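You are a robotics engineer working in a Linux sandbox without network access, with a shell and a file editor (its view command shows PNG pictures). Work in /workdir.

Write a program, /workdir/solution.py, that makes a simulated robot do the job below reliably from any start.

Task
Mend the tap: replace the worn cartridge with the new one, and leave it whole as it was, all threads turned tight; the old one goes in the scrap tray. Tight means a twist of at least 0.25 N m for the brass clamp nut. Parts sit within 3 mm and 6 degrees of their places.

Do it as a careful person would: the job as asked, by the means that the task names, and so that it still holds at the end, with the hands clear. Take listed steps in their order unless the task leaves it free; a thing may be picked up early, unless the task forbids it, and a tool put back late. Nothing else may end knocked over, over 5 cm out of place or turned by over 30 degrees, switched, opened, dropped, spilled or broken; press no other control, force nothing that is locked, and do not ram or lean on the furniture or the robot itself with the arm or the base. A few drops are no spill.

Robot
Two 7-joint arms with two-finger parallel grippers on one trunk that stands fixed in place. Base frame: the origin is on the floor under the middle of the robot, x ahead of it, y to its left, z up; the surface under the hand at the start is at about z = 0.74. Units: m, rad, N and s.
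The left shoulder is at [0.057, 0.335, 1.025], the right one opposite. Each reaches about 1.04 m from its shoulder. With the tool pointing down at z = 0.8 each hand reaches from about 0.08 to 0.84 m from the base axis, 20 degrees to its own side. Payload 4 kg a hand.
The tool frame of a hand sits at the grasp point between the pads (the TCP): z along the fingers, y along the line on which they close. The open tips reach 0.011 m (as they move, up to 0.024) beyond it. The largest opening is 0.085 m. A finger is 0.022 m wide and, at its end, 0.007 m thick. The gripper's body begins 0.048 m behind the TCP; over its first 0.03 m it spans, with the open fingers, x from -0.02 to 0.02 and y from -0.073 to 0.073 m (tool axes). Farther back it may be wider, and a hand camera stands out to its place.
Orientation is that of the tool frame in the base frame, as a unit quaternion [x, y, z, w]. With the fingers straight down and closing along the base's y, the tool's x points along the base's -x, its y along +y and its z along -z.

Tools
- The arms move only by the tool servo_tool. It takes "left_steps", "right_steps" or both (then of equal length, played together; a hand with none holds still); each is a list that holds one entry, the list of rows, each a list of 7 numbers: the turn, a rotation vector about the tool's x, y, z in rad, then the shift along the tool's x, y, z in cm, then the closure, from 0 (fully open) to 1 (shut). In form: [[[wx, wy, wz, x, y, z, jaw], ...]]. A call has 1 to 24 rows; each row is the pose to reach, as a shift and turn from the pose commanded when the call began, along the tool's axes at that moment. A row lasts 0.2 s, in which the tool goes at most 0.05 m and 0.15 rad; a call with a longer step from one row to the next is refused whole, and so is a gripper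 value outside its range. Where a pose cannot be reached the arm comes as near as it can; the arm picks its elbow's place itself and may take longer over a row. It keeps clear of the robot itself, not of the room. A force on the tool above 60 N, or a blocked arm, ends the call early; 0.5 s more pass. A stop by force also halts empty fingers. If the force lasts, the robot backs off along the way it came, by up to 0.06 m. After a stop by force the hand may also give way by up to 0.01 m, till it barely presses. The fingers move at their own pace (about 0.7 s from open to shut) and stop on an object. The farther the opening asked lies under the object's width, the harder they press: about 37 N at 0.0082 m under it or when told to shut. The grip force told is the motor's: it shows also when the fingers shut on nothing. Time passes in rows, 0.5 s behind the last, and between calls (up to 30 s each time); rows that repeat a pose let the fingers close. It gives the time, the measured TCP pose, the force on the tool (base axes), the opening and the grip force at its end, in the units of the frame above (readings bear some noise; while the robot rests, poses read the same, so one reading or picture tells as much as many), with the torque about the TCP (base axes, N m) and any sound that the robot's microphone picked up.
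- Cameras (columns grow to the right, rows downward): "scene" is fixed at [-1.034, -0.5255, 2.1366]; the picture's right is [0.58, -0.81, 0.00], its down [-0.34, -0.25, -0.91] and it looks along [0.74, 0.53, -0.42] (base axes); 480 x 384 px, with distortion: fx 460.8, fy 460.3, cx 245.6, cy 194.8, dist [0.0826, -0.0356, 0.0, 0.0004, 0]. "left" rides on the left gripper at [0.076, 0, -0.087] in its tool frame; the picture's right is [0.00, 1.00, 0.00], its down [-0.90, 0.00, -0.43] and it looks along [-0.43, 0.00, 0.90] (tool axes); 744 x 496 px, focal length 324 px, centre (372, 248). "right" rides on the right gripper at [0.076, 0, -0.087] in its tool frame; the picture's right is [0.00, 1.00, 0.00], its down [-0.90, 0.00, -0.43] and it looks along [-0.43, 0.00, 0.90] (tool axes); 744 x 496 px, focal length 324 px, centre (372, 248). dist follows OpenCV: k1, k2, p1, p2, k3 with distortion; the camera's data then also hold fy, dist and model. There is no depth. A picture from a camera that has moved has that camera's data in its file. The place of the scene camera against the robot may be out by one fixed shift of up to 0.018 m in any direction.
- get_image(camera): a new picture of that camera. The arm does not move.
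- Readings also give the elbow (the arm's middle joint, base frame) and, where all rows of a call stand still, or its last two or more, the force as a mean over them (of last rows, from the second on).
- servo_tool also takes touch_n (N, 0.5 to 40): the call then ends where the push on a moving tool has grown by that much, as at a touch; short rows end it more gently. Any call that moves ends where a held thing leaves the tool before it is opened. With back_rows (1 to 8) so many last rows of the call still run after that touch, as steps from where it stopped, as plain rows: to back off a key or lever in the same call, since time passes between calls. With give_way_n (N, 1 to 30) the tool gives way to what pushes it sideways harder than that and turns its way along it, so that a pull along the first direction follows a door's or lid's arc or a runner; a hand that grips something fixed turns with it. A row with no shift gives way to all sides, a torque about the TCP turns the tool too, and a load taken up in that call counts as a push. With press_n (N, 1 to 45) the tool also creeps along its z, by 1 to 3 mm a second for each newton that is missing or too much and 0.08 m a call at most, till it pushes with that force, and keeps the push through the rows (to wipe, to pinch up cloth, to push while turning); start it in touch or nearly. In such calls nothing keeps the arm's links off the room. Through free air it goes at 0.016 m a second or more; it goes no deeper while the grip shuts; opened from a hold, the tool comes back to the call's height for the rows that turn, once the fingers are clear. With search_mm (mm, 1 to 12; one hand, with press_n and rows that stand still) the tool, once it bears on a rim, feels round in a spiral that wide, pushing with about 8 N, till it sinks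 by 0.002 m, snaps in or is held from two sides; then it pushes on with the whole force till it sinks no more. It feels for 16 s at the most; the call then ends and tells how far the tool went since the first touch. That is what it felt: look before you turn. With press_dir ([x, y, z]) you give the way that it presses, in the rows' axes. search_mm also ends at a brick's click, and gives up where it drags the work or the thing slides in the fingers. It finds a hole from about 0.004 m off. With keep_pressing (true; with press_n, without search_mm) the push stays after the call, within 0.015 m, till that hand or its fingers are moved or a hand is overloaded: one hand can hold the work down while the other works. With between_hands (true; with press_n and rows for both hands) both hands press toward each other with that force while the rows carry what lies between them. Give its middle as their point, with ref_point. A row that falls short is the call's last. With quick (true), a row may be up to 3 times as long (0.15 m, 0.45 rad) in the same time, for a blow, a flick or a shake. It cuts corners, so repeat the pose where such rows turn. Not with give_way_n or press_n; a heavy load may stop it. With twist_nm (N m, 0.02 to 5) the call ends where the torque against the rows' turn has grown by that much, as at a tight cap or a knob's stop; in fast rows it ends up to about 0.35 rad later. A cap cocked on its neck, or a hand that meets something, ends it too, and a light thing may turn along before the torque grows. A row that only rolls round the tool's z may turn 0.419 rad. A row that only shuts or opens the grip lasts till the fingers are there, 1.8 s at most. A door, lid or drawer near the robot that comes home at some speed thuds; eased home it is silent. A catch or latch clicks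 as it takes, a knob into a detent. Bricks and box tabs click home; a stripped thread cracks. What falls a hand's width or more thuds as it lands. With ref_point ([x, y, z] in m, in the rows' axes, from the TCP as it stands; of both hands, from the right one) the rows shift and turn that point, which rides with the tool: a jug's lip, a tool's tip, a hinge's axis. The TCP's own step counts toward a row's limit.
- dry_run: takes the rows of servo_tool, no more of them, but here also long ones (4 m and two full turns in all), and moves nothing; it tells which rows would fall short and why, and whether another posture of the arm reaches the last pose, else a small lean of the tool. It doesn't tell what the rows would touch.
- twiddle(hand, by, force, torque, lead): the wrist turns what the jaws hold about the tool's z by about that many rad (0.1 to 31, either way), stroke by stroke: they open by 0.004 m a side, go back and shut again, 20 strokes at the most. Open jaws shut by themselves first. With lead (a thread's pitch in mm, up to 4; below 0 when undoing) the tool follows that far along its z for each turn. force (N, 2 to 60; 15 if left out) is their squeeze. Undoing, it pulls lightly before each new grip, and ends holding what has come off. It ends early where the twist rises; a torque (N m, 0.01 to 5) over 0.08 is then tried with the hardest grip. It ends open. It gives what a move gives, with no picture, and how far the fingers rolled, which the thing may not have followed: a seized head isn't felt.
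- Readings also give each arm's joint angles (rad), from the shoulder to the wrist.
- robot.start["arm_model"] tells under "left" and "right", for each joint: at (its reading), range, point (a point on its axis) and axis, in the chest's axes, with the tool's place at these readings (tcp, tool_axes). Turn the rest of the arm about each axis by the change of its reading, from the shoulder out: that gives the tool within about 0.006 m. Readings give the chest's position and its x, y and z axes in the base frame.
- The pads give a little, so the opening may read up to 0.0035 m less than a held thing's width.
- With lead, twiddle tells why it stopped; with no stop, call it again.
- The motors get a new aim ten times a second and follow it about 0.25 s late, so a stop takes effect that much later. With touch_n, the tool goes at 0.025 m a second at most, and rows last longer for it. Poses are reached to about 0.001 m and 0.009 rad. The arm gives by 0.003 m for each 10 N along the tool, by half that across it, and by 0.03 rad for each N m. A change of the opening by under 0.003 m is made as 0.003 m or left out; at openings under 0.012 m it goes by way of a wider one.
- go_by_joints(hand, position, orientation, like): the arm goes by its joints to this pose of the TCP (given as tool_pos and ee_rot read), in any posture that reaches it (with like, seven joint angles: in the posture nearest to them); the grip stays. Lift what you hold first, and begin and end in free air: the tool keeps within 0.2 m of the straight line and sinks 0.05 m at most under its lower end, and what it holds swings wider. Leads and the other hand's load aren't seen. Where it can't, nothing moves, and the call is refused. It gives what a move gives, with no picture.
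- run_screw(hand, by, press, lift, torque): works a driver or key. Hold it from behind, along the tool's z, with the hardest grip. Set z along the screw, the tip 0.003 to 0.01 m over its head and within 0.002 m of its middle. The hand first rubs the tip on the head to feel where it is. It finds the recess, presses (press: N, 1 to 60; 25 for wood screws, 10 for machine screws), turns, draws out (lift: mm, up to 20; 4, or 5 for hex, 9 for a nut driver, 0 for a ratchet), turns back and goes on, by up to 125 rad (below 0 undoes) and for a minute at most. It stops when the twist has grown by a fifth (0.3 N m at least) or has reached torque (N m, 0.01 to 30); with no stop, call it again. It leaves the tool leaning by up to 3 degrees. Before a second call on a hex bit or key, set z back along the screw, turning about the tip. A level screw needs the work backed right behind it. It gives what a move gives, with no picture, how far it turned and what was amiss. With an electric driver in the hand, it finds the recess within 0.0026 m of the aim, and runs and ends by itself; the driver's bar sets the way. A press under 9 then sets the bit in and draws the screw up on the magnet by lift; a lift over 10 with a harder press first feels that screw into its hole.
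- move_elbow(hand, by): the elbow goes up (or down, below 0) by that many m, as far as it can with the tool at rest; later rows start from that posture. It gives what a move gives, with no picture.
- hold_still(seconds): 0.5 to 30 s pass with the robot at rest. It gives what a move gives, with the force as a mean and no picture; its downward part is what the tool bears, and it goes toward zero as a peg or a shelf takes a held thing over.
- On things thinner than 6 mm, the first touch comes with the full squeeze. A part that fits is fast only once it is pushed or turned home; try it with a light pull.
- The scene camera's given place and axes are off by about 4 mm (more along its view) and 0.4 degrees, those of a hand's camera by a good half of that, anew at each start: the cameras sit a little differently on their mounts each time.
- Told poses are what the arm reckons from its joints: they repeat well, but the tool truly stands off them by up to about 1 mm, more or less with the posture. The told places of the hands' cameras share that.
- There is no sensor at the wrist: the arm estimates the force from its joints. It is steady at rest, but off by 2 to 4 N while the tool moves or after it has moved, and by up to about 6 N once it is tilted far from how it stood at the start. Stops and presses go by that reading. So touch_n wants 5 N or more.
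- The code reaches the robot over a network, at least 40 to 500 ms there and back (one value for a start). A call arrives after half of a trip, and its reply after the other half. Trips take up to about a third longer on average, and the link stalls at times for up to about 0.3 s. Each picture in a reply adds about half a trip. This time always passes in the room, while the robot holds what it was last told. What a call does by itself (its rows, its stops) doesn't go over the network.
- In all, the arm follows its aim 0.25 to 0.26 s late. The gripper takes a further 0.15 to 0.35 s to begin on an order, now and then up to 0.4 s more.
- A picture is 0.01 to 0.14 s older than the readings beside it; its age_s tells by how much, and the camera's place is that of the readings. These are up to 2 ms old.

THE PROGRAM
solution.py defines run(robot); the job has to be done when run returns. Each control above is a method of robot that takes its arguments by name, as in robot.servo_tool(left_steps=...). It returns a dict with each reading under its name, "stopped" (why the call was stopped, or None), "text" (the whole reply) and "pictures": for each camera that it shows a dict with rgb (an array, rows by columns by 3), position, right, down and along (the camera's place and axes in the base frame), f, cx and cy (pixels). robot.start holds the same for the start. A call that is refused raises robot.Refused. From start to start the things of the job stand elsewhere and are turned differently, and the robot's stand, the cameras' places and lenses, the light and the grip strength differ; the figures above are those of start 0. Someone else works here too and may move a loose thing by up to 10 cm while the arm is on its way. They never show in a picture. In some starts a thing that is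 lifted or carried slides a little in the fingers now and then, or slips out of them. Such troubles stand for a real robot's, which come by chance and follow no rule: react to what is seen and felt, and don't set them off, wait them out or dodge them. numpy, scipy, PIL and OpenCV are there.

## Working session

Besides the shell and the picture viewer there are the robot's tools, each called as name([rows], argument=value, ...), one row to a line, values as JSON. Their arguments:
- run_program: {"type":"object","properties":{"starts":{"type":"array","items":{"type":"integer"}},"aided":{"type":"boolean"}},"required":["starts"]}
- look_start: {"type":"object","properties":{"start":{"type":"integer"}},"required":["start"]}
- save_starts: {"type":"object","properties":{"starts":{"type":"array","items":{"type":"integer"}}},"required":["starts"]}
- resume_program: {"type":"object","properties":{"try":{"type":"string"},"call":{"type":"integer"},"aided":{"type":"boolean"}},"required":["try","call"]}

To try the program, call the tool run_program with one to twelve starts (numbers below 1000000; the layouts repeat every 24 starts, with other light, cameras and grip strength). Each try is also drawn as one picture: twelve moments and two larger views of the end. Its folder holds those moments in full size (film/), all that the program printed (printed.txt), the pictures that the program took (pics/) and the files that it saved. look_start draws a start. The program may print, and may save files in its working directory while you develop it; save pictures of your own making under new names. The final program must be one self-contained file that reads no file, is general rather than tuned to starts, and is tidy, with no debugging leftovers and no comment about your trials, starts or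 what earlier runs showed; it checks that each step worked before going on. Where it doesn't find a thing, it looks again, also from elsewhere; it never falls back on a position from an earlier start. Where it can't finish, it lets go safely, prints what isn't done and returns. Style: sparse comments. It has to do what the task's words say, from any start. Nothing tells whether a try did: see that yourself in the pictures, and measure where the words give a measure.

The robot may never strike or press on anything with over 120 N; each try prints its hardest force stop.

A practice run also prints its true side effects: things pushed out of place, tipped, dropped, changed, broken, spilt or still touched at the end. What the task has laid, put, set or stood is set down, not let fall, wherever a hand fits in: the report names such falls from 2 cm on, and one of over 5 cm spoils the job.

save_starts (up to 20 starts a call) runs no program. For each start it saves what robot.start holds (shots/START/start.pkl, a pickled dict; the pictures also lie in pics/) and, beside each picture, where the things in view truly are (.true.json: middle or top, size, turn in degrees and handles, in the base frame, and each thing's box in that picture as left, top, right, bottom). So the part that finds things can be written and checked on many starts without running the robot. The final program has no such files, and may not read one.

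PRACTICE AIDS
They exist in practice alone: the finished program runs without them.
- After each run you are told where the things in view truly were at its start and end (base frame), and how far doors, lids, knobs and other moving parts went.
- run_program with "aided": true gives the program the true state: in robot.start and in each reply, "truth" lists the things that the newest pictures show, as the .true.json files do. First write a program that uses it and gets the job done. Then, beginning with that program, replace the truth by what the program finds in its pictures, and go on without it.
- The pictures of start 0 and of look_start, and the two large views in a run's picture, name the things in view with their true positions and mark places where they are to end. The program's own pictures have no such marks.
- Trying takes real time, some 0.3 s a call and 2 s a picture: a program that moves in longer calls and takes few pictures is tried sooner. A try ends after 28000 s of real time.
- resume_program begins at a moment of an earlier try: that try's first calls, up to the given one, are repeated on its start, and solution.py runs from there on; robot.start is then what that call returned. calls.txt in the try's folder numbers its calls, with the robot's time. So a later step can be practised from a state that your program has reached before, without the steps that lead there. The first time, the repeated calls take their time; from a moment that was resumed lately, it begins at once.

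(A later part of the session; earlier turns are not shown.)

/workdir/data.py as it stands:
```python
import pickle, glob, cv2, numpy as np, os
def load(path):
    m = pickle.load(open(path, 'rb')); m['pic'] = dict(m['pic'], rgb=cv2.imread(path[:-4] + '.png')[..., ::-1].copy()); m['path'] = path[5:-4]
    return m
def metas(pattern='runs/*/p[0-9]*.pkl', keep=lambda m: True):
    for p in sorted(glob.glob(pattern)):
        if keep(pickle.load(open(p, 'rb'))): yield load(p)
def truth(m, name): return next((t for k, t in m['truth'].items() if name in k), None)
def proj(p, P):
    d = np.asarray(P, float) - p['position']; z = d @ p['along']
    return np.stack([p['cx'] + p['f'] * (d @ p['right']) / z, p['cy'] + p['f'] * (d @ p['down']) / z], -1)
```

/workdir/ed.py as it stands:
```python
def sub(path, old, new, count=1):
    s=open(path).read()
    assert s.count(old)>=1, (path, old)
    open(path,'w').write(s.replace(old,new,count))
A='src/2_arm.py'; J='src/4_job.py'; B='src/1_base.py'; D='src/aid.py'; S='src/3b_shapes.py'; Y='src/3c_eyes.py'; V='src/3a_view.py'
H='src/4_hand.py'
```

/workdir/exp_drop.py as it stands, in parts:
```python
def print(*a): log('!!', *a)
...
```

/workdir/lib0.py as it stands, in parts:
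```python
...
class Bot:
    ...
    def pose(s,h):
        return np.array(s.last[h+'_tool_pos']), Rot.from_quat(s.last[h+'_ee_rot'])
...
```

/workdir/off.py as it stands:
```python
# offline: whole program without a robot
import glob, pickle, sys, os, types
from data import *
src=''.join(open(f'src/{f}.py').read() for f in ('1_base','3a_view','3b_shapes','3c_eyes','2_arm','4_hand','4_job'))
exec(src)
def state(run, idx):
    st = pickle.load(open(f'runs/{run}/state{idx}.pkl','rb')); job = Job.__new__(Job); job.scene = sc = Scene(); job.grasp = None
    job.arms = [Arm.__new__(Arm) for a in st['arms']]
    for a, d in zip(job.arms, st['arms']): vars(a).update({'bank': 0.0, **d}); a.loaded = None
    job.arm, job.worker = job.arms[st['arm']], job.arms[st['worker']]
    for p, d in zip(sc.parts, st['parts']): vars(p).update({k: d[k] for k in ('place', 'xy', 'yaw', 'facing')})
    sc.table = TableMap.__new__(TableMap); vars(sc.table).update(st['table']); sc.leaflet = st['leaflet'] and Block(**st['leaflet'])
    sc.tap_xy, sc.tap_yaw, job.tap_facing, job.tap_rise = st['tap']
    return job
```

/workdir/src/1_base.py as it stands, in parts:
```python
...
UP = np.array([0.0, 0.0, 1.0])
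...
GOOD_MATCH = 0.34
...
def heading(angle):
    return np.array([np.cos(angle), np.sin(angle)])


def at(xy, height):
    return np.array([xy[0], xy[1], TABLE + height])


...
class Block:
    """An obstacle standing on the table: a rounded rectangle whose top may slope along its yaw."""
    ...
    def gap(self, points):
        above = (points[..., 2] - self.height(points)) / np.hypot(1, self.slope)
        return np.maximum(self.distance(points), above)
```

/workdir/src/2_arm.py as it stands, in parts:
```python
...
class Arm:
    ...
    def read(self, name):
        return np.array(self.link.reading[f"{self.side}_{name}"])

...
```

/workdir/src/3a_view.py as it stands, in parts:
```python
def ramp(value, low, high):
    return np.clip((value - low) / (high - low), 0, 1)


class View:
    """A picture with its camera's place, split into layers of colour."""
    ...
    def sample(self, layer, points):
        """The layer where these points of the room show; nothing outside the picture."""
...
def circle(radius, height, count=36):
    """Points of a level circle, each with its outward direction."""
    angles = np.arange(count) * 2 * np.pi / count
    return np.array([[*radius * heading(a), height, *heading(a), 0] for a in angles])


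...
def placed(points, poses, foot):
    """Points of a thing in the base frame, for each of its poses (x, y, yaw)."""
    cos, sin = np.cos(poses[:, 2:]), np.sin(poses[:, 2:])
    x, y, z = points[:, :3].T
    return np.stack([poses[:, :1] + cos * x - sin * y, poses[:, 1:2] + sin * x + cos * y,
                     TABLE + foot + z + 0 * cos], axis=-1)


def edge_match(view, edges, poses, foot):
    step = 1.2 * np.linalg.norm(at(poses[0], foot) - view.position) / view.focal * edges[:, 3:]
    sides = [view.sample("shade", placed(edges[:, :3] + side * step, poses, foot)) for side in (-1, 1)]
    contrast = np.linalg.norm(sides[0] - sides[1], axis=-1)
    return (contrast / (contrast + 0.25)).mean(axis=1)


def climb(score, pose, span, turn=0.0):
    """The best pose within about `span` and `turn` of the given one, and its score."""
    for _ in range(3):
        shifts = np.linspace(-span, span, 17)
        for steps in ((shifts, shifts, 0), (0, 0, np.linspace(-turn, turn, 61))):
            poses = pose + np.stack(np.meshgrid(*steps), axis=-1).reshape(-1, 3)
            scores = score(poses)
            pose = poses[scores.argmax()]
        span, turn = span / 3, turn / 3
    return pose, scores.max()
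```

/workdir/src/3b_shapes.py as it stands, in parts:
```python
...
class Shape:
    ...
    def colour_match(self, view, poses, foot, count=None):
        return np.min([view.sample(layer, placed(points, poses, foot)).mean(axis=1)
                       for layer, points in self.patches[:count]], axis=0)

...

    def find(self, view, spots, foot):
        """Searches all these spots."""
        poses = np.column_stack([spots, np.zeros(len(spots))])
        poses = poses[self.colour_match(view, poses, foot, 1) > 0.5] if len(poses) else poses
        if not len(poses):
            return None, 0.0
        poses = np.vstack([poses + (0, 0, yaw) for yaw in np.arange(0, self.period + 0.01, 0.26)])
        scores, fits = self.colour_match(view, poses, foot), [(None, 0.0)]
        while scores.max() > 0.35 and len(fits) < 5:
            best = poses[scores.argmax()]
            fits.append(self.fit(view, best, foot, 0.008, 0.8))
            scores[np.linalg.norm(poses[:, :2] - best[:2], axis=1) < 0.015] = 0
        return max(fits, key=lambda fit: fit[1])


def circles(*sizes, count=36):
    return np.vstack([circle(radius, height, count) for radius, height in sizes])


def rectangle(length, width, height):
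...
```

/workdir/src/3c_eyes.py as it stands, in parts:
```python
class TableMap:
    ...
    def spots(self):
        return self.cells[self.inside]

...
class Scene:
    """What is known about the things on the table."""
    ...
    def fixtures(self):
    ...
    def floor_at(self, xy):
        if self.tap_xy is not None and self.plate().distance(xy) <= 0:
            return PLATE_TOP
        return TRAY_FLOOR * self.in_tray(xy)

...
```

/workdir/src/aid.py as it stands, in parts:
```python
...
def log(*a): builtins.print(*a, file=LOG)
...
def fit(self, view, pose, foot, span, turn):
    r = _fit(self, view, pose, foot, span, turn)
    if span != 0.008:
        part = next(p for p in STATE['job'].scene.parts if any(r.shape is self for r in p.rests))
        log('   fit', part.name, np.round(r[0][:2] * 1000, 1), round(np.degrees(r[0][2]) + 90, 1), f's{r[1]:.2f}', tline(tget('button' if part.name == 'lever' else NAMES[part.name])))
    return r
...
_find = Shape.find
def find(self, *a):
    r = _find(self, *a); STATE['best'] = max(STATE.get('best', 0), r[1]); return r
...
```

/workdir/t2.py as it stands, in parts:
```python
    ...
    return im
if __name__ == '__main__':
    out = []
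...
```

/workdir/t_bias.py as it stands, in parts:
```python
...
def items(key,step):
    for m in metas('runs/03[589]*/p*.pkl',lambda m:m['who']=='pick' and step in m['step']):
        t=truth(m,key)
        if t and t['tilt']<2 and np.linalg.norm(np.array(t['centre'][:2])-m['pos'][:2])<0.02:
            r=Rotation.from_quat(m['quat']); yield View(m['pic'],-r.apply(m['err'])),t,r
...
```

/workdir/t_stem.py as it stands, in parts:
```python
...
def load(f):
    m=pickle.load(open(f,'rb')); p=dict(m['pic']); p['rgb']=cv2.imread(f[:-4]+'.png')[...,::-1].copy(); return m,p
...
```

run_program(starts=[0,2,5,8], aided=true)

```text
start 0: the program ran to its end; ended at 693 s after 396 calls; force stops 0; side effects: none; picture: runs/046_start0/film.png
truly, at the start (base frame, m): new cartridge middle [0.798, 0.062, 0.777], turned 96.0 degrees; chrome shroud middle [0.645, 0.15, 0.87], turned -90.0 degrees; tap lever middle [0.606, 0.15, 0.908], turned -90.0 degrees; hot and cold button middle [0.645, 0.15, 0.92], turned -90.0 degrees; scrap tray top [0.548, -0.07, 0.744], turned -124.0 degrees; scrap tray middle [0.548, -0.07, 0.754], turned -124.0 degrees
truly, at the end (base frame, m): new cartridge middle [0.58, 0.329, 0.777], turned 89.0 degrees; red thrust ring middle [0.509, 0.256, 0.742], turned -166.0 degrees; brass clamp nut middle [0.378, -0.103, 0.764], turned 127.0 degrees; chrome shroud middle [0.553, 0.182, 0.767], turned 39.0 degrees; tap lever middle [0.503, 0.109, 0.758], turned -96.0 degrees; worn cartridge middle [0.547, -0.07, 0.781], turned -112.0 degrees; scrap tray top [0.548, -0.07, 0.744], turned -124.0 degrees; tap leaflet middle [0.796, 0.454, 0.873], turned -99.0 degrees; scrap tray middle [0.548, -0.07, 0.754], turned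 -124.0 degrees
nut t180>90 49c  34 mm, not on the nut; shrou t90>90 61c roud is not to be seen; lever t0>0 12c  lever is out of reach; ring t0>0 16c ; new c t90>0 48c

start 2: the program ran to its end; ended at 732 s after 420 calls; force stops 0; side effects: none; picture: runs/046_start2/film.png
truly, at the start (base frame, m): new cartridge middle [0.48, -0.125, 0.777], turned 8.0 degrees; chrome shroud middle [0.555, -0.1, 0.87], turned 90.0 degrees; tap lever middle [0.594, -0.1, 0.908], turned 90.0 degrees; hot and cold button middle [0.555, -0.1, 0.92], turned 90.0 degrees; scrap tray top [0.49, 0.088, 0.744], turned 122.0 degrees; tap leaflet middle [0.334, -0.265, 0.873], turned 91.0 degrees; scrap tray middle [0.49, 0.088, 0.754], turned 122.0 degrees
truly, at the end (base frame, m): new cartridge middle [0.678, -0.187, 0.777], turned 103.0 degrees; red thrust ring middle [0.619, -0.259, 0.742], turned 135.0 degrees; brass clamp nut middle [0.523, -0.259, 0.754], turned 36.0 degrees; chrome shroud middle [0.354, 0.041, 0.76], turned 66.0 degrees; tap lever middle [0.698, -0.331, 0.758], turned 128.0 degrees; hot and cold button middle [0.667, -0.355, 0.77], turned 128.0 degrees; worn cartridge middle [0.489, 0.088, 0.781], turned 109.0 degrees; scrap tray top [0.49, 0.088, 0.744], turned 122.0 degrees; scrap tray middle [0.49, 0.088, 0.754], turned 122.0 degrees; tap leaflet middle [0.334, -0.265, 0.873], turned 91.0 degrees
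new c t90>0 62c ; lever t0>0 20c ; nut t180>0 78c ; ring t34>180 17c ; shrou t0>0 15c

start 5: the program ran to its end; ended at 998 s after 450 calls; force stops 0; side effects: none; picture: runs/046_start5/film.png
truly, at the start (base frame, m): new cartridge middle [0.615, 0.031, 0.777], turned 174.0 degrees; chrome shroud middle [0.645, 0.2, 0.87], turned -90.0 degrees; tap lever middle [0.606, 0.2, 0.908], turned -90.0 degrees; hot and cold button middle [0.645, 0.2, 0.92], turned -90.0 degrees; scrap tray top [0.723, -0.121, 0.744], turned -52.0 degrees
truly, at the end (base frame, m): new cartridge middle [0.714, 0.128, 0.757], turned -17.0 degrees; red thrust ring middle [0.582, 0.364, 0.742], turned -124.0 degrees; brass clamp nut middle [0.495, 0.254, 0.754], turned -77.0 degrees; chrome shroud middle [0.719, -0.008, 0.766], turned 123.0 degrees; tap lever middle [0.461, 0.524, 0.758], turned 99.0 degrees; worn cartridge middle [0.722, -0.122, 0.78], turned -112.0 degrees; scrap tray top [0.723, -0.122, 0.744], turned -53.0 degrees; scrap tray middle [0.723, -0.122, 0.754], turned -53.0 degrees
nut t164>180 80c ; shrou t90>90 31c shroud is out of reach; ring t180>180 20c ; new c t90>90 12c tridge is out of reach; lever t134>134 112c ever is not to be seen

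start 8: the program ran to its end; ended at 1001 s after 474 calls; force stops 0; side effects: none; picture: runs/046_start8/film.png
truly, at the start (base frame, m): new cartridge middle [0.724, -0.058, 0.777], turned 179.0 degrees; chrome shroud middle [0.695, 0.1, 0.87], turned -90.0 degrees; tap lever middle [0.656, 0.1, 0.908], turned -90.0 degrees; hot and cold button middle [0.695, 0.1, 0.92], turned -90.0 degrees; scrap tray top [0.859, -0.137, 0.744], turned -125.0 degrees
truly, at the end (base frame, m): red thrust ring middle [0.437, 0.065, 0.742], turned 14.0 degrees; brass clamp nut middle [0.488, 0.018, 0.764], turned -51.0 degrees; chrome shroud middle [0.63, -0.207, 0.766], turned -178.0 degrees; tap lever middle [0.577, 0.285, 0.758], turned -137.0 degrees; worn cartridge middle [0.864, -0.138, 0.78], turned -130.0 degrees; scrap tray middle [0.864, -0.139, 0.754], turned -122.0 degrees
ring t180>180 20c ; new c t90>0 57c ; nut t90>90 16c ; lever t0>0 19c ; shrou t90>90 134c ud is not where it was
```

```bash
cd /workdir && cat > rec.sh <<'E'
#!/bin/bash
# rec.sh run name [lines] : recovery section, condensed
awk -v a="== recover $2" '/^== drop/{if(p)exit} index($0,a)==1{p=1} p' runs/$1/log.txt | grep -E "^==|!!|sight .*True|fit |\*\*|TOUCH|OOR|force|close_on" | grep -v -E "sight (scrap|worn)" | sed -E 's/ e[0-9.]+ j/ j/; s/ F [-0-9 ]+ T[-0-9.]+//; s/^ +//' | uniq | cut -c1-125 | head -${3:-30}
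E
chmod +x rec.sh; ./rec.sh 046_start0 nut 24; ./rec.sh 046_start0 shroud 12; ./rec.sh 046_start0 lever 10
cat > crops.py <<'P'
import sys,cv2
from data import *
def crops(items, size=0.12, px=200, cols=8, out='v/a.png'):
    ims=[]
    for m,c,label in items:
        u,v=proj(m['pic'],c); r=int(size*m['pic']['f']/((np.array(c)-m['pic']['position'])@m['pic']['along']))
        im=cv2.resize(cv2.getRectSubPix(m['pic']['rgb'][...,::-1].copy(),(r,r),(u,v)),(px,px),interpolation=cv2.INTER_CUBIC)
        cv2.putText(im,m['path'].replace('start','')[1:],(2,12),0,.4,(0,255,255),1); cv2.putText(im,label,(2,px-5),0,.4,(0,255,255),1); ims.append(im)
    while len(ims)%cols: ims.append(np.zeros((px,px,3),np.uint8))
    cv2.imwrite(out,np.vstack([np.hstack(ims[k:k+cols]) for k in range(0,len(ims),cols)]))
def inview(m,c):
    u,v=proj(m['pic'],c); return 50<u<694 and 40<v<(300 if abs(u-372)>90 else 380)
P
python - <<'P'
from crops import *
it=[]
for m in metas('runs/046*/p*.pkl',lambda m:m['who'] in('confirm','pick')):
    for n in ('nut','shroud'):
        t=truth(m,n)
        if t and t['tilt']>20 and np.linalg.norm(np.array(t['centre'][:2])-m['pos'][:2])<0.07: it.append((n,t['tilt'],m,t['centre'],f"t{t['tilt']} y{t['yaw']:.0f} f{np.degrees(m['facing']):.0f}"))
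it.sort(key=lambda x:x[:2]); print(len(it)); crops([x[2:] for x in it][:48],0.085)
P
```

```text
== recover nut |ass clam 777 70 z740 y178 t180
sight nut True r1 y0 s0.57 [778.  72.] JUMP |ass clam 777 70 z740 y178 t180
sight nut True r1 y0 s0.57 [777.  71.]  |ass clam 777 70 z740 y178 t180
fit nut [778.4  70.4] 90.0 s0.53 |ass clam 777 70 z740 y178 t180
323 ick/close_on/set_opening l 771.7 70.1 766.2 f0.047 w48.0 g37 j0.7,0.1,-1.3  
** slid brass clamp nut [-4.1 -0.4 12.4] 180 175 -> [-3.9 -0.2 12.1] 137 173
** slid brass clamp nut [-3.9 -0.2 12.1] 137 173 -> [-3.6 -0.2 12.4] 90 91
** slid brass clamp nut [-3.6 -0.2 12.4] 90 91 -> [-3.6 -0.7 12.7] 90 94
335 park/set_down/lower_to l 383.7 -99.2 769.6 f0.791 w48.0 g36 j-0.7,1.0,-0.8 TOUCH |ass clam 375 -107 z738 y138 t90
** changed |ass clam 375 -107 z738 y138 t90 -> |ass clam 367 -99 z730 y136 t90
** changed |ass clam 367 -99 z730 y136 t90 -> |ass clam 374 -105 z736 y136 t90
sight nut True  s0.34 [ 377. -102.]  |ass clam 374 -105 z736 y136 t90
fit nut [ 378.8 -101.8] 285.9 s0.33 |ass clam 374 -105 z736 y136 t90
!! retry: the nut is not where it was
sight nut True  s0.34 [ 378. -102.]  |ass clam 374 -105 z736 y136 t90
fit nut [ 378.9 -102.1] 285.5 s0.32 |ass clam 374 -105 z736 y136 t90
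!! retry: the nut is not where it was
sight nut True  s0.35 [ 378. -101.]  |ass clam 374 -105 z736 y136 t90
fit nut [371.3 -96.9] 283.0 s0.33 |ass clam 374 -105 z736 y136 t90
!! retry: the nut is not where it was
sight nut True  s0.34 [ 378. -102.]  |ass clam 374 -105 z736 y136 t90
fit nut [ 379.2 -101.8] 289.3 s0.34 |ass clam 374 -105 z736 y136 t90
** changed |ass clam 374 -105 z736 y136 t90 -> |ass clam 378 -103 z735 y127 t90
367 ick/close_on/set_opening l 380.0 -101.8 765.4 f-0.938 w34.4 g0 j0.2,0.8,-0.2  
== recover shroud |chrome s 553 182 z735 y39 t90
sight shroud True r2 y2 s0.34 [570. 186.] JUMP |chrome s 553 182 z735 y39 t90
!! retry: the shroud is out of reach
sight shroud True  s0.40 [556. 182.] JUMP |chrome s 553 182 z735 y39 t90
sight shroud True  s0.38 [551. 187.]  |chrome s 553 182 z735 y39 t90
sight shroud True r2 y-42 s0.35 [550. 178.]  |chrome s 553 182 z735 y39 t90
!! retry: the shroud is out of reach
sight shroud True r2 y33 s0.35 [600. 165.] JUMP |chrome s 553 182 z735 y39 t90
!! retry: the shroud is out of reach
sight shroud True  s0.35 [549. 184.] JUMP |chrome s 553 182 z735 y39 t90
sight shroud True r1 y0 s0.35 [553. 189.]  |chrome s 553 182 z735 y39 t90
sight shroud True  s0.43 [553. 179.]  |chrome s 553 182 z735 y39 t90
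== recover lever |tap leve 503 109 z740 y-96 t0
sight lever True  s0.49 [542. 105.] JUMP |d cold b 542 105 z764 y-96 t0
!! retry: the lever is out of reach
sight lever True  s0.51 [542. 105.]  |d cold b 542 105 z764 y-96 t0
!! retry: the lever is out of reach
sight lever True  s0.52 [542. 105.]  |d cold b 542 105 z764 y-96 t0
!! retry: the lever is out of reach
sight lever True  s0.52 [542. 105.]  |d cold b 542 105 z764 y-96 t0
!! retry: the lever is out of reach
== result lever t0>0 12c  lever is out of reach
69
```

View /workdir/v/a.png

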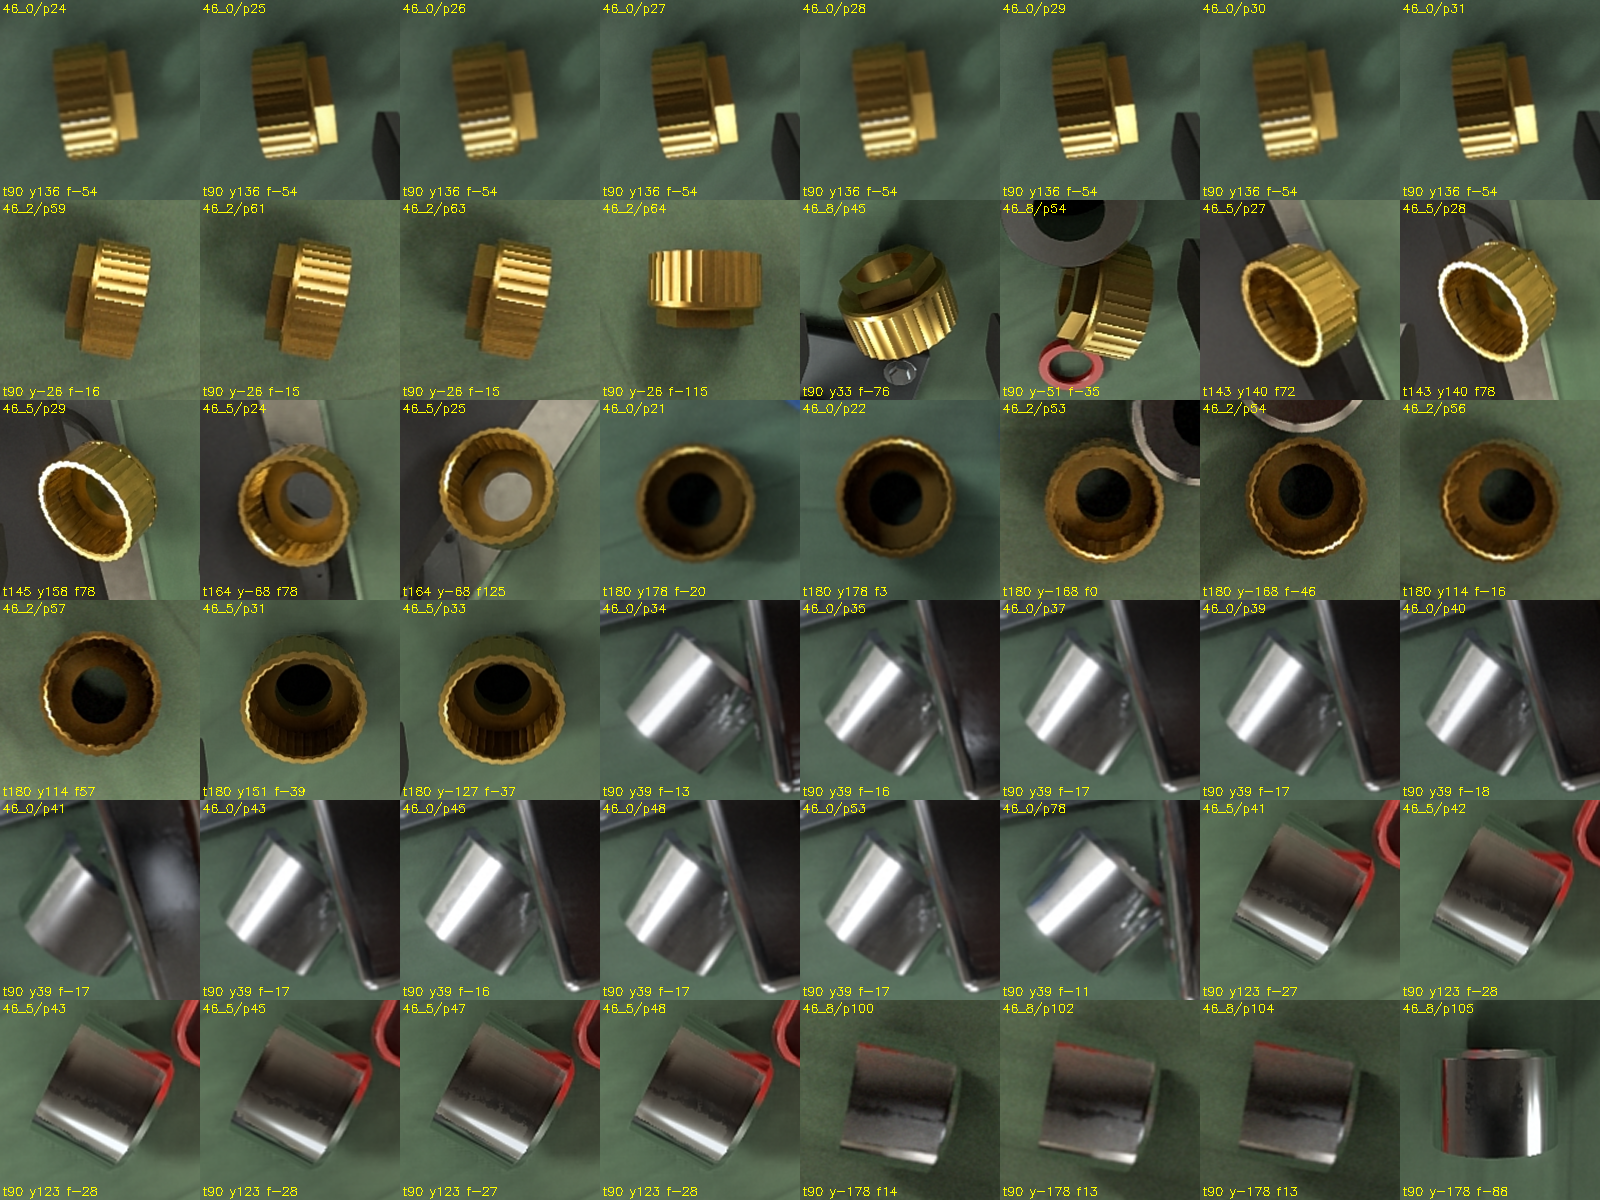

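```bash
cd /workdir && nproc && cat > bench.py <<'P'
# bench.py 'glob' [who,...] : classify every loose part in view, near its true place, with all rests
import sys, time, collections
from multiprocessing import Pool
from off import *
cv2.setNumThreads(1)
NAMES = {'lever': 'tap lever', 'shroud': 'chrome shroud', 'nut': 'brass clamp nut', 'ring': 'ring', 'worn': 'worn cartridge', 'new': 'new cartridge', 'tray': 'scrap tray'}
def view_of(m):
    return View(m['pic'], -Rotation.from_quat(m['quat']).apply(m['err']))
def classes(key, tilt):
    if key in ('ring', 'tray'): return [0] if min(tilt, 180 - tilt) < 8 else None
    if tilt < 8: return [0]
    if key == 'lever': return [1, 2] if abs(tilt - 90) < 12 else [3, 4] if abs(tilt - 134) < 8 else [5] if tilt > 168 else None
    if abs(tilt - 90) < 8: return [1] if key in ('new', 'worn') else [2]
    return [1] if tilt > 172 and key in ('nut', 'shroud') else None
def one(path):
    m = load(path); out = []
    if m['tap'][0] is None: return out
    sc = Scene(); sc.tap_xy, sc.tap_yaw = m['tap'][:2]; view = None
    for key, name in NAMES.items():
        t = next((t for k, t in m['truth'].items() if name in k and 'centre' in t), None); part = getattr(sc, key)
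        if not t or t['centre'][2] > 0.795 or m['held'] == part.name or key not in KEYS: continue
        c = np.array(t['centre']); want = classes(key, t['tilt'])
        if key == 'lever':
            b = truth(m, 'button')
            if b and 'centre' in b: c = np.array(b['centre'])
            elif t['tilt'] < 8: c = c - 0.039 * np.append(heading(np.radians(t['yaw'] - 90)), 0)
            else: continue
        u, v = proj(m['pic'], c); d = np.linalg.norm(c - m['pic']['position'])
        if want is None or not (60 < u < 684 and 50 < v < (260 if m['held'] or abs(u - 372) > 70 else 400)) or d > 0.55: continue
        rays = (c + [0, 0, .01]) + np.linspace(0, .7, 24)[:, None] * (m['pic']['position'] - c)
        if min(b.gap(rays).min() for b in sc.fixtures()[2:4] + [Block(sc.tap_xy, .17, .027)]) < 0.02: continue
        view = view or view_of(m)
        g = np.arange(-0.056, 0.06, 0.004); spots = np.stack(np.meshgrid(g, g), -1).reshape(-1, 2) + np.round(c[:2] / .004) * .004
        t0 = time.time(); fits = [r.shape.find(view, spots, sc.floor_at(c[:2])) for r in part.rests]
        best = max(want, key=lambda k: fits[k][1]); pose = fits[best][0]
        wrong = max([(f[1], k) for k, f in enumerate(fits) if k not in want], default=(0, -1))
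        out.append(dict(path=m['path'], who=m['who'], key=key, cls=want[0], best=best, score=fits[best][1], pose=pose, wrong=wrong, d=d, c=c, t=t,
                        err=np.linalg.norm(pose[:2] - c[:2]) if pose is not None else 1, time=time.time() - t0))
    return out
KEYS = os.environ.get('KEYS', ','.join(NAMES)).split(',')
if __name__ == '__main__':
    paths = sorted(sum([glob.glob(f'runs/{g}/p[0-9]*.pkl') for g in sys.argv[1].split(',')], []))
    if len(sys.argv) > 2: paths = [p for p in paths if pickle.load(open(p, 'rb'))['who'] in sys.argv[2].split(',')]
    res = sum(Pool().map(one, paths, 4), []); pickle.dump(res, open('/tmp/bench.pkl', 'wb'))
    G = collections.defaultdict(list)
    for r in res: G[r['key'], r['cls'], 'near' if r['d'] < .3 else 'far'].append(r)
    for k, v in sorted(G.items()):
        s, w, e = (np.array(x) for x in zip(*[(r['score'], r['wrong'][0], r['err']) for r in v]))
        print(f"{k[0]:6} r{k[1]} {k[2]:4} n{len(v):4} score {np.round(np.percentile(s, [0, 5, 50]), 2)} wrong {np.round(np.percentile(w, [50, 100]), 2)} lost {(w > s).sum():3} low {(s < GOOD_MATCH).sum():3} err {np.round(np.percentile(e * 1000, [50, 95, 100]), 1)} {np.mean([r['time'] for r in v]):.1f}s")
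P
time python bench.py '046*,045*,044_start22,039_start14'
```

```text
2
lever  r0 far  n 110 score [0.   0.53 0.58] wrong [0.38 0.57] lost   1 low   1 err [   1.8    5.5 1000. ] 0.3s
lever  r0 near n  93 score [0.   0.48 0.56] wrong [0.36 0.54] lost   2 low   2 err [   1.4    3.2 1000. ] 0.3s
lever  r3 far  n  75 score [0.25 0.29 0.34] wrong [0.34 0.41] lost  30 low  33 err [20.7 78.2 87.6] 0.3s
lever  r3 near n   5 score [0.27 0.27 0.28] wrong [0.25 0.38] lost   1 low   4 err [ 5.1 17.7 20.6] 0.3s
new    r0 far  n 115 score [0.   0.46 0.52] wrong [0.32 0.42] lost   1 low   1 err [   3.7    6.9 1000. ] 0.1s
new    r0 near n  63 score [0.33 0.38 0.48] wrong [0.25 0.42] lost   0 low   2 err [1.6 4.4 6.4] 0.1s
new    r1 far  n  23 score [0.32 0.42 0.49] wrong [0.35 0.41] lost   1 low   1 err [13.7 16.9 23.8] 0.1s
new    r1 near n  22 score [0.24 0.25 0.45] wrong [0.29 0.37] lost   2 low   4 err [16.1 18.4 20.9] 0.1s
nut    r0 far  n  28 score [0.48 0.54 0.59] wrong [0.45 0.5 ] lost   0 low   0 err [2.9 9.3 9.5] 0.1s
nut    r0 near n  30 score [0.49 0.52 0.55] wrong [0.33 0.4 ] lost   0 low   0 err [1.3 3.2 3.9] 0.1s
nut    r1 far  n  24 score [0.54 0.54 0.57] wrong [0.48 0.53] lost   0 low   0 err [2.4 9.2 9.6] 0.1s
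nut    r1 near n  15 score [0.42 0.43 0.55] wrong [0.42 0.51] lost   0 low   0 err [2.3 3.5 3.5] 0.1s
nut    r2 far  n  11 score [0.33 0.34 0.41] wrong [0.4  0.46] lost   7 low   1 err [ 4.1 14.1 16.3] 0.1s
nut    r2 near n  18 score [0.28 0.3  0.34] wrong [0.34 0.45] lost  11 low   9 err [ 6.6 14.5 15.8] 0.1s
ring   r0 far  n  82 score [0.52 0.55 0.6 ] wrong [0. 0.] lost   0 low   0 err [ 1.6  9.8 10.5] 0.0s
ring   r0 near n  41 score [0.47 0.54 0.59] wrong [0. 0.] lost   0 low   0 err [1.5 3.6 6.3] 0.0s
shroud r0 far  n  35 score [0.26 0.53 0.58] wrong [0.41 0.54] lost   1 low   1 err [ 3.6  7.4 18.4] 0.2s
shroud r0 near n  61 score [0.25 0.38 0.54] wrong [0.32 0.42] lost   0 low   1 err [1.8 6.2 6.8] 0.2s
shroud r2 far  n  44 score [0.31 0.33 0.41] wrong [0.41 0.47] lost  19 low   5 err [ 9.3 22.2 26.9] 0.2s
shroud r2 near n  49 score [0.24 0.26 0.33] wrong [0.28 0.39] lost   9 low  29 err [ 7.  53.9 68.6] 0.2s
tray   r0 far  n 177 score [0.36 0.44 0.55] wrong [0. 0.] lost   0 low   0 err [ 4.7 11.8 21.5] 0.1s
tray   r0 near n  53 score [0.17 0.2  0.47] wrong [0. 0.] lost   0 low   8 err [ 2.4 13.  14.1] 0.1s
worn   r0 far  n  83 score [0.39 0.41 0.46] wrong [0.37 0.47] lost   1 low   0 err [ 4.1 10.4 16.7] 0.1s
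worn   r0 near n  28 score [0.32 0.34 0.43] wrong [0.27 0.38] lost   0 low   2 err [ 2.4  6.3 13.2] 0.1s
worn   r1 far  n  19 score [0.36 0.38 0.43] wrong [0.33 0.38] lost   0 low   0 err [13.6 17.9 19.7] 0.1s
worn   r1 near n   9 score [0.28 0.3  0.34] wrong [0.26 0.3 ] lost   0 low   5 err [13.7 13.9 13.9] 0.2s
real	2m2.935s
user	3m44.840s
sys	0m7.479s
```

```bash
cd /workdir && cat > /tmp/e.py <<'P'
from ed import *
s=open(V).read(); a=s.index("def edge_match"); b=s.index("def climb")
open(V,'w').write(s[:a]+'''def edge_match(view, edges, poses, foot, reach=0.0):
    """How much more the picture changes across these edges than along them, within `reach` or a pixel."""
    step = max(1.2 * np.linalg.norm(at(poses[0], foot) - view.position) / view.focal, reach)

    def contrast(directions):
        sides = [view.sample("shade", placed(edges[:, :3] + side * directions, poses, foot)) for side in (-step, step)]
        return np.linalg.norm(sides[0] - sides[1], axis=-1)
    excess = np.maximum(contrast(edges[:, 3:]) - contrast(np.cross(edges[:, 3:], UP)), 0)
    return (excess / (excess + 0.15)).mean(axis=1)


'''+s[b:])
s=open(S).read(); a=s.index("    def find(self"); b=s.index("def circles")
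open(S,'w').write(s[:a]+'''    def find(self, view, spots, foot):
        """Searches all these spots."""
        poses = np.column_stack([spots, np.zeros(len(spots))])
        poses = poses[self.colour_match(view, poses, foot, 1) > 0.5] if len(poses) else poses
        if not len(poses):
            return None, 0.0
        poses = np.vstack([poses + (0, 0, yaw) for yaw in np.arange(0, self.period + 0.01, 0.2)])
        scores, fits = ramp(self.colour_match(view, poses, foot), 0.3, 0.7), [(None, 0.0)]
        likely = scores > 0
        if likely.any():
            scores[likely] *= edge_match(view, self.edges[::2], poses[likely], foot, 0.003)
        while scores.max() > 0 and len(fits) < 5:
            best = poses[scores.argmax()]
            fits.append(self.fit(view, best, foot, 0.006, 0.3))
            scores[np.linalg.norm((poses - best) * (1, 1, 0.02), axis=1) < 0.01] = 0
        return max(fits, key=lambda fit: fit[1])


'''+s[b:])
sub(D,"if span != 0.008:","if span != 0.006:")
sub('bench.py',"err=np.linalg.norm(pose[:2] - c[:2])","err=np.linalg.norm(pose[:2] + OFF.get((key, best), 0) * heading(pose[2]) + (0.024 * heading(pose[2] + part.rests[best].top) if key == 'lever' and best in (1, 2, 3, 4) else 0) - c[:2])")
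sub('bench.py',"def one(path):","OFF = {('new', 1): .0155, ('worn', 1): .0155, ('nut', 2): -.0025}\ndef one(path):")
P
python /tmp/e.py; time python bench.py '046*,045*,044_start22,039_start14'
```

```text
lever  r0 far  n 110 score [0.   0.51 0.57] wrong [0.47 0.58] lost   1 low   1 err [   1.8    5.5 1000. ] 0.9s
lever  r0 near n  93 score [0.   0.49 0.59] wrong [0.41 0.55] lost   2 low   2 err [   1.3    3.3 1000. ] 1.0s
lever  r3 far  n  75 score [0.32 0.32 0.39] wrong [0.37 0.53] lost  30 low  12 err [14.7 32.9 35. ] 0.9s
lever  r3 near n   5 score [0.37 0.37 0.38] wrong [0.36 0.38] lost   0 low   0 err [ 4.3 15.7 15.8] 0.9s
new    r0 far  n 115 score [0.   0.42 0.49] wrong [0.29 0.4 ] lost   1 low   1 err [   3.7    7.1 1000. ] 0.3s
new    r0 near n  63 score [0.32 0.42 0.5 ] wrong [0.19 0.35] lost   0 low   1 err [1.6 3.8 6.5] 0.3s
new    r1 far  n  23 score [0.4  0.41 0.47] wrong [0.25 0.35] lost   0 low   0 err [1.9 6.1 6.1] 0.3s
new    r1 near n  22 score [0.41 0.43 0.47] wrong [0.26 0.31] lost   0 low   0 err [1.5 2.9 2.9] 0.3s
nut    r0 far  n  28 score [0.47 0.59 0.63] wrong [0.4  0.54] lost   0 low   0 err [3.1 8.9 9.5] 0.3s
nut    r0 near n  30 score [0.57 0.58 0.62] wrong [0.31 0.38] lost   0 low   0 err [1.2 3.3 3.9] 0.3s
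nut    r1 far  n  24 score [0.58 0.58 0.64] wrong [0.51 0.56] lost   0 low   0 err [2.4 9.2 9.4] 0.3s
nut    r1 near n  15 score [0.45 0.48 0.61] wrong [0.43 0.48] lost   0 low   0 err [2.3 3.4 3.4] 0.3s
nut    r2 far  n  11 score [0.33 0.33 0.38] wrong [0.34 0.38] lost   3 low   2 err [ 7.6 13.9 14.8] 0.3s
nut    r2 near n  18 score [0.32 0.33 0.44] wrong [0.29 0.36] lost   1 low   2 err [ 3.6  8.4 12.8] 0.3s
ring   r0 far  n  82 score [0.59 0.64 0.69] wrong [0. 0.] lost   0 low   0 err [ 1.6  9.9 10.8] 0.0s
ring   r0 near n  41 score [0.56 0.64 0.68] wrong [0. 0.] lost   0 low   0 err [1.5 3.5 6.3] 0.0s
shroud r0 far  n  35 score [0.4  0.52 0.6 ] wrong [0.39 0.57] lost   0 low   0 err [3.5 7.5 7.7] 0.3s
shroud r0 near n  61 score [0.24 0.4  0.59] wrong [0.3 0.4] lost   1 low   1 err [1.8 6.  7. ] 0.4s
shroud r2 far  n  44 score [0.29 0.31 0.39] wrong [0.31 0.4 ] lost   6 low   4 err [ 9.3 14.7 26.4] 0.3s
shroud r2 near n  49 score [0.3  0.31 0.37] wrong [0.22 0.31] lost   0 low  14 err [ 4.7 47.6 69.2] 0.3s
tray   r0 far  n 177 score [0.4  0.51 0.64] wrong [0. 0.] lost   0 low   0 err [ 4.  11.1 12.3] 0.2s
tray   r0 near n  53 score [0.17 0.2  0.54] wrong [0. 0.] lost   0 low   4 err [ 2.  12.7 13.4] 0.2s
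worn   r0 far  n  83 score [0.33 0.33 0.42] wrong [0.3  0.41] lost   8 low   6 err [ 4.2 10.3 11.8] 0.3s
worn   r0 near n  28 score [0.3  0.33 0.43] wrong [0.26 0.34] lost   0 low   3 err [ 2.3  6.4 11.2] 0.3s
worn   r1 far  n  19 score [0.34 0.34 0.39] wrong [0.23 0.27] lost   0 low   2 err [3.7 5.8 6. ] 0.3s
worn   r1 near n   9 score [0.25 0.26 0.31] wrong [0.2  0.24] lost   0 low   6 err [2.8 4.3 4.4] 0.3s
real	4m44.201s
user	8m58.171s
sys	0m10.052s
```

```bash
cd /workdir && cat > show.py <<'P'
from bench import *
import crops
def show(rs, size=0.1, px=320, cols=5, wrong=False):
    ims=[]; sc=Scene()
    for r in rs:
        m=load('runs/'+r['path']+'.pkl'); view=view_of(m); p=dict(m['pic'],position=view.position); sc.tap_xy,sc.tap_yaw=m['tap'][:2]
        c=np.array(r['t']['centre']); u,v=proj(p,c); w=int(size*(1.6 if r['key']=='lever' else 1)*p['f']/((c-p['position'])@p['along']))
        im=cv2.resize(cv2.getRectSubPix(p['rgb'][...,::-1].copy(),(w,w),(u,v)),(px,px),interpolation=cv2.INTER_CUBIC)
        if r['pose'] is not None:
            P=placed(getattr(sc,r['key']).rests[r['best']].shape.edges,r['pose'][None],sc.floor_at(c[:2]))[0]
            for q in (proj(p,P)-(u,v))*px/w+px/2: cv2.circle(im,(int(q[0]),int(q[1])),1,(255,0,255),-1)
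        cv2.putText(im,f"{r['path'].replace('start','')} r{r['best']} {r['score']:.2f}/{r['wrong'][0]:.2f} r{r['wrong'][1]}",(2,12),0,.45,(0,255,255),1); ims.append(im)
    while len(ims)%cols: ims.append(np.zeros((px,px,3),np.uint8))
    cv2.imwrite('v/a.png',np.vstack([np.hstack(ims[k:k+cols]) for k in range(0,len(ims),cols)]))
res=pickle.load(open('/tmp/bench.pkl','rb'))
def pick(key,cls,n,f=lambda r:True):
    v=[r for r in res if r['key']==key and r['cls']==cls and f(r)]; return [v[int(i)] for i in np.linspace(0,len(v)-1,min(n,len(v)))]
P
python - <<'P'
from show import *
near=lambda r:r['d']<.3
show(pick('lever',3,2,near)+pick('lever',3,3,lambda r:r['d']<.42)+pick('nut',2,5,near)+pick('shroud',2,5,near)+pick('worn',1,2,near)+pick('new',1,1,near)+sorted(pick('shroud',0,99,near),key=lambda r:r['score'])[:2])
P
```

```text
(no output)
```

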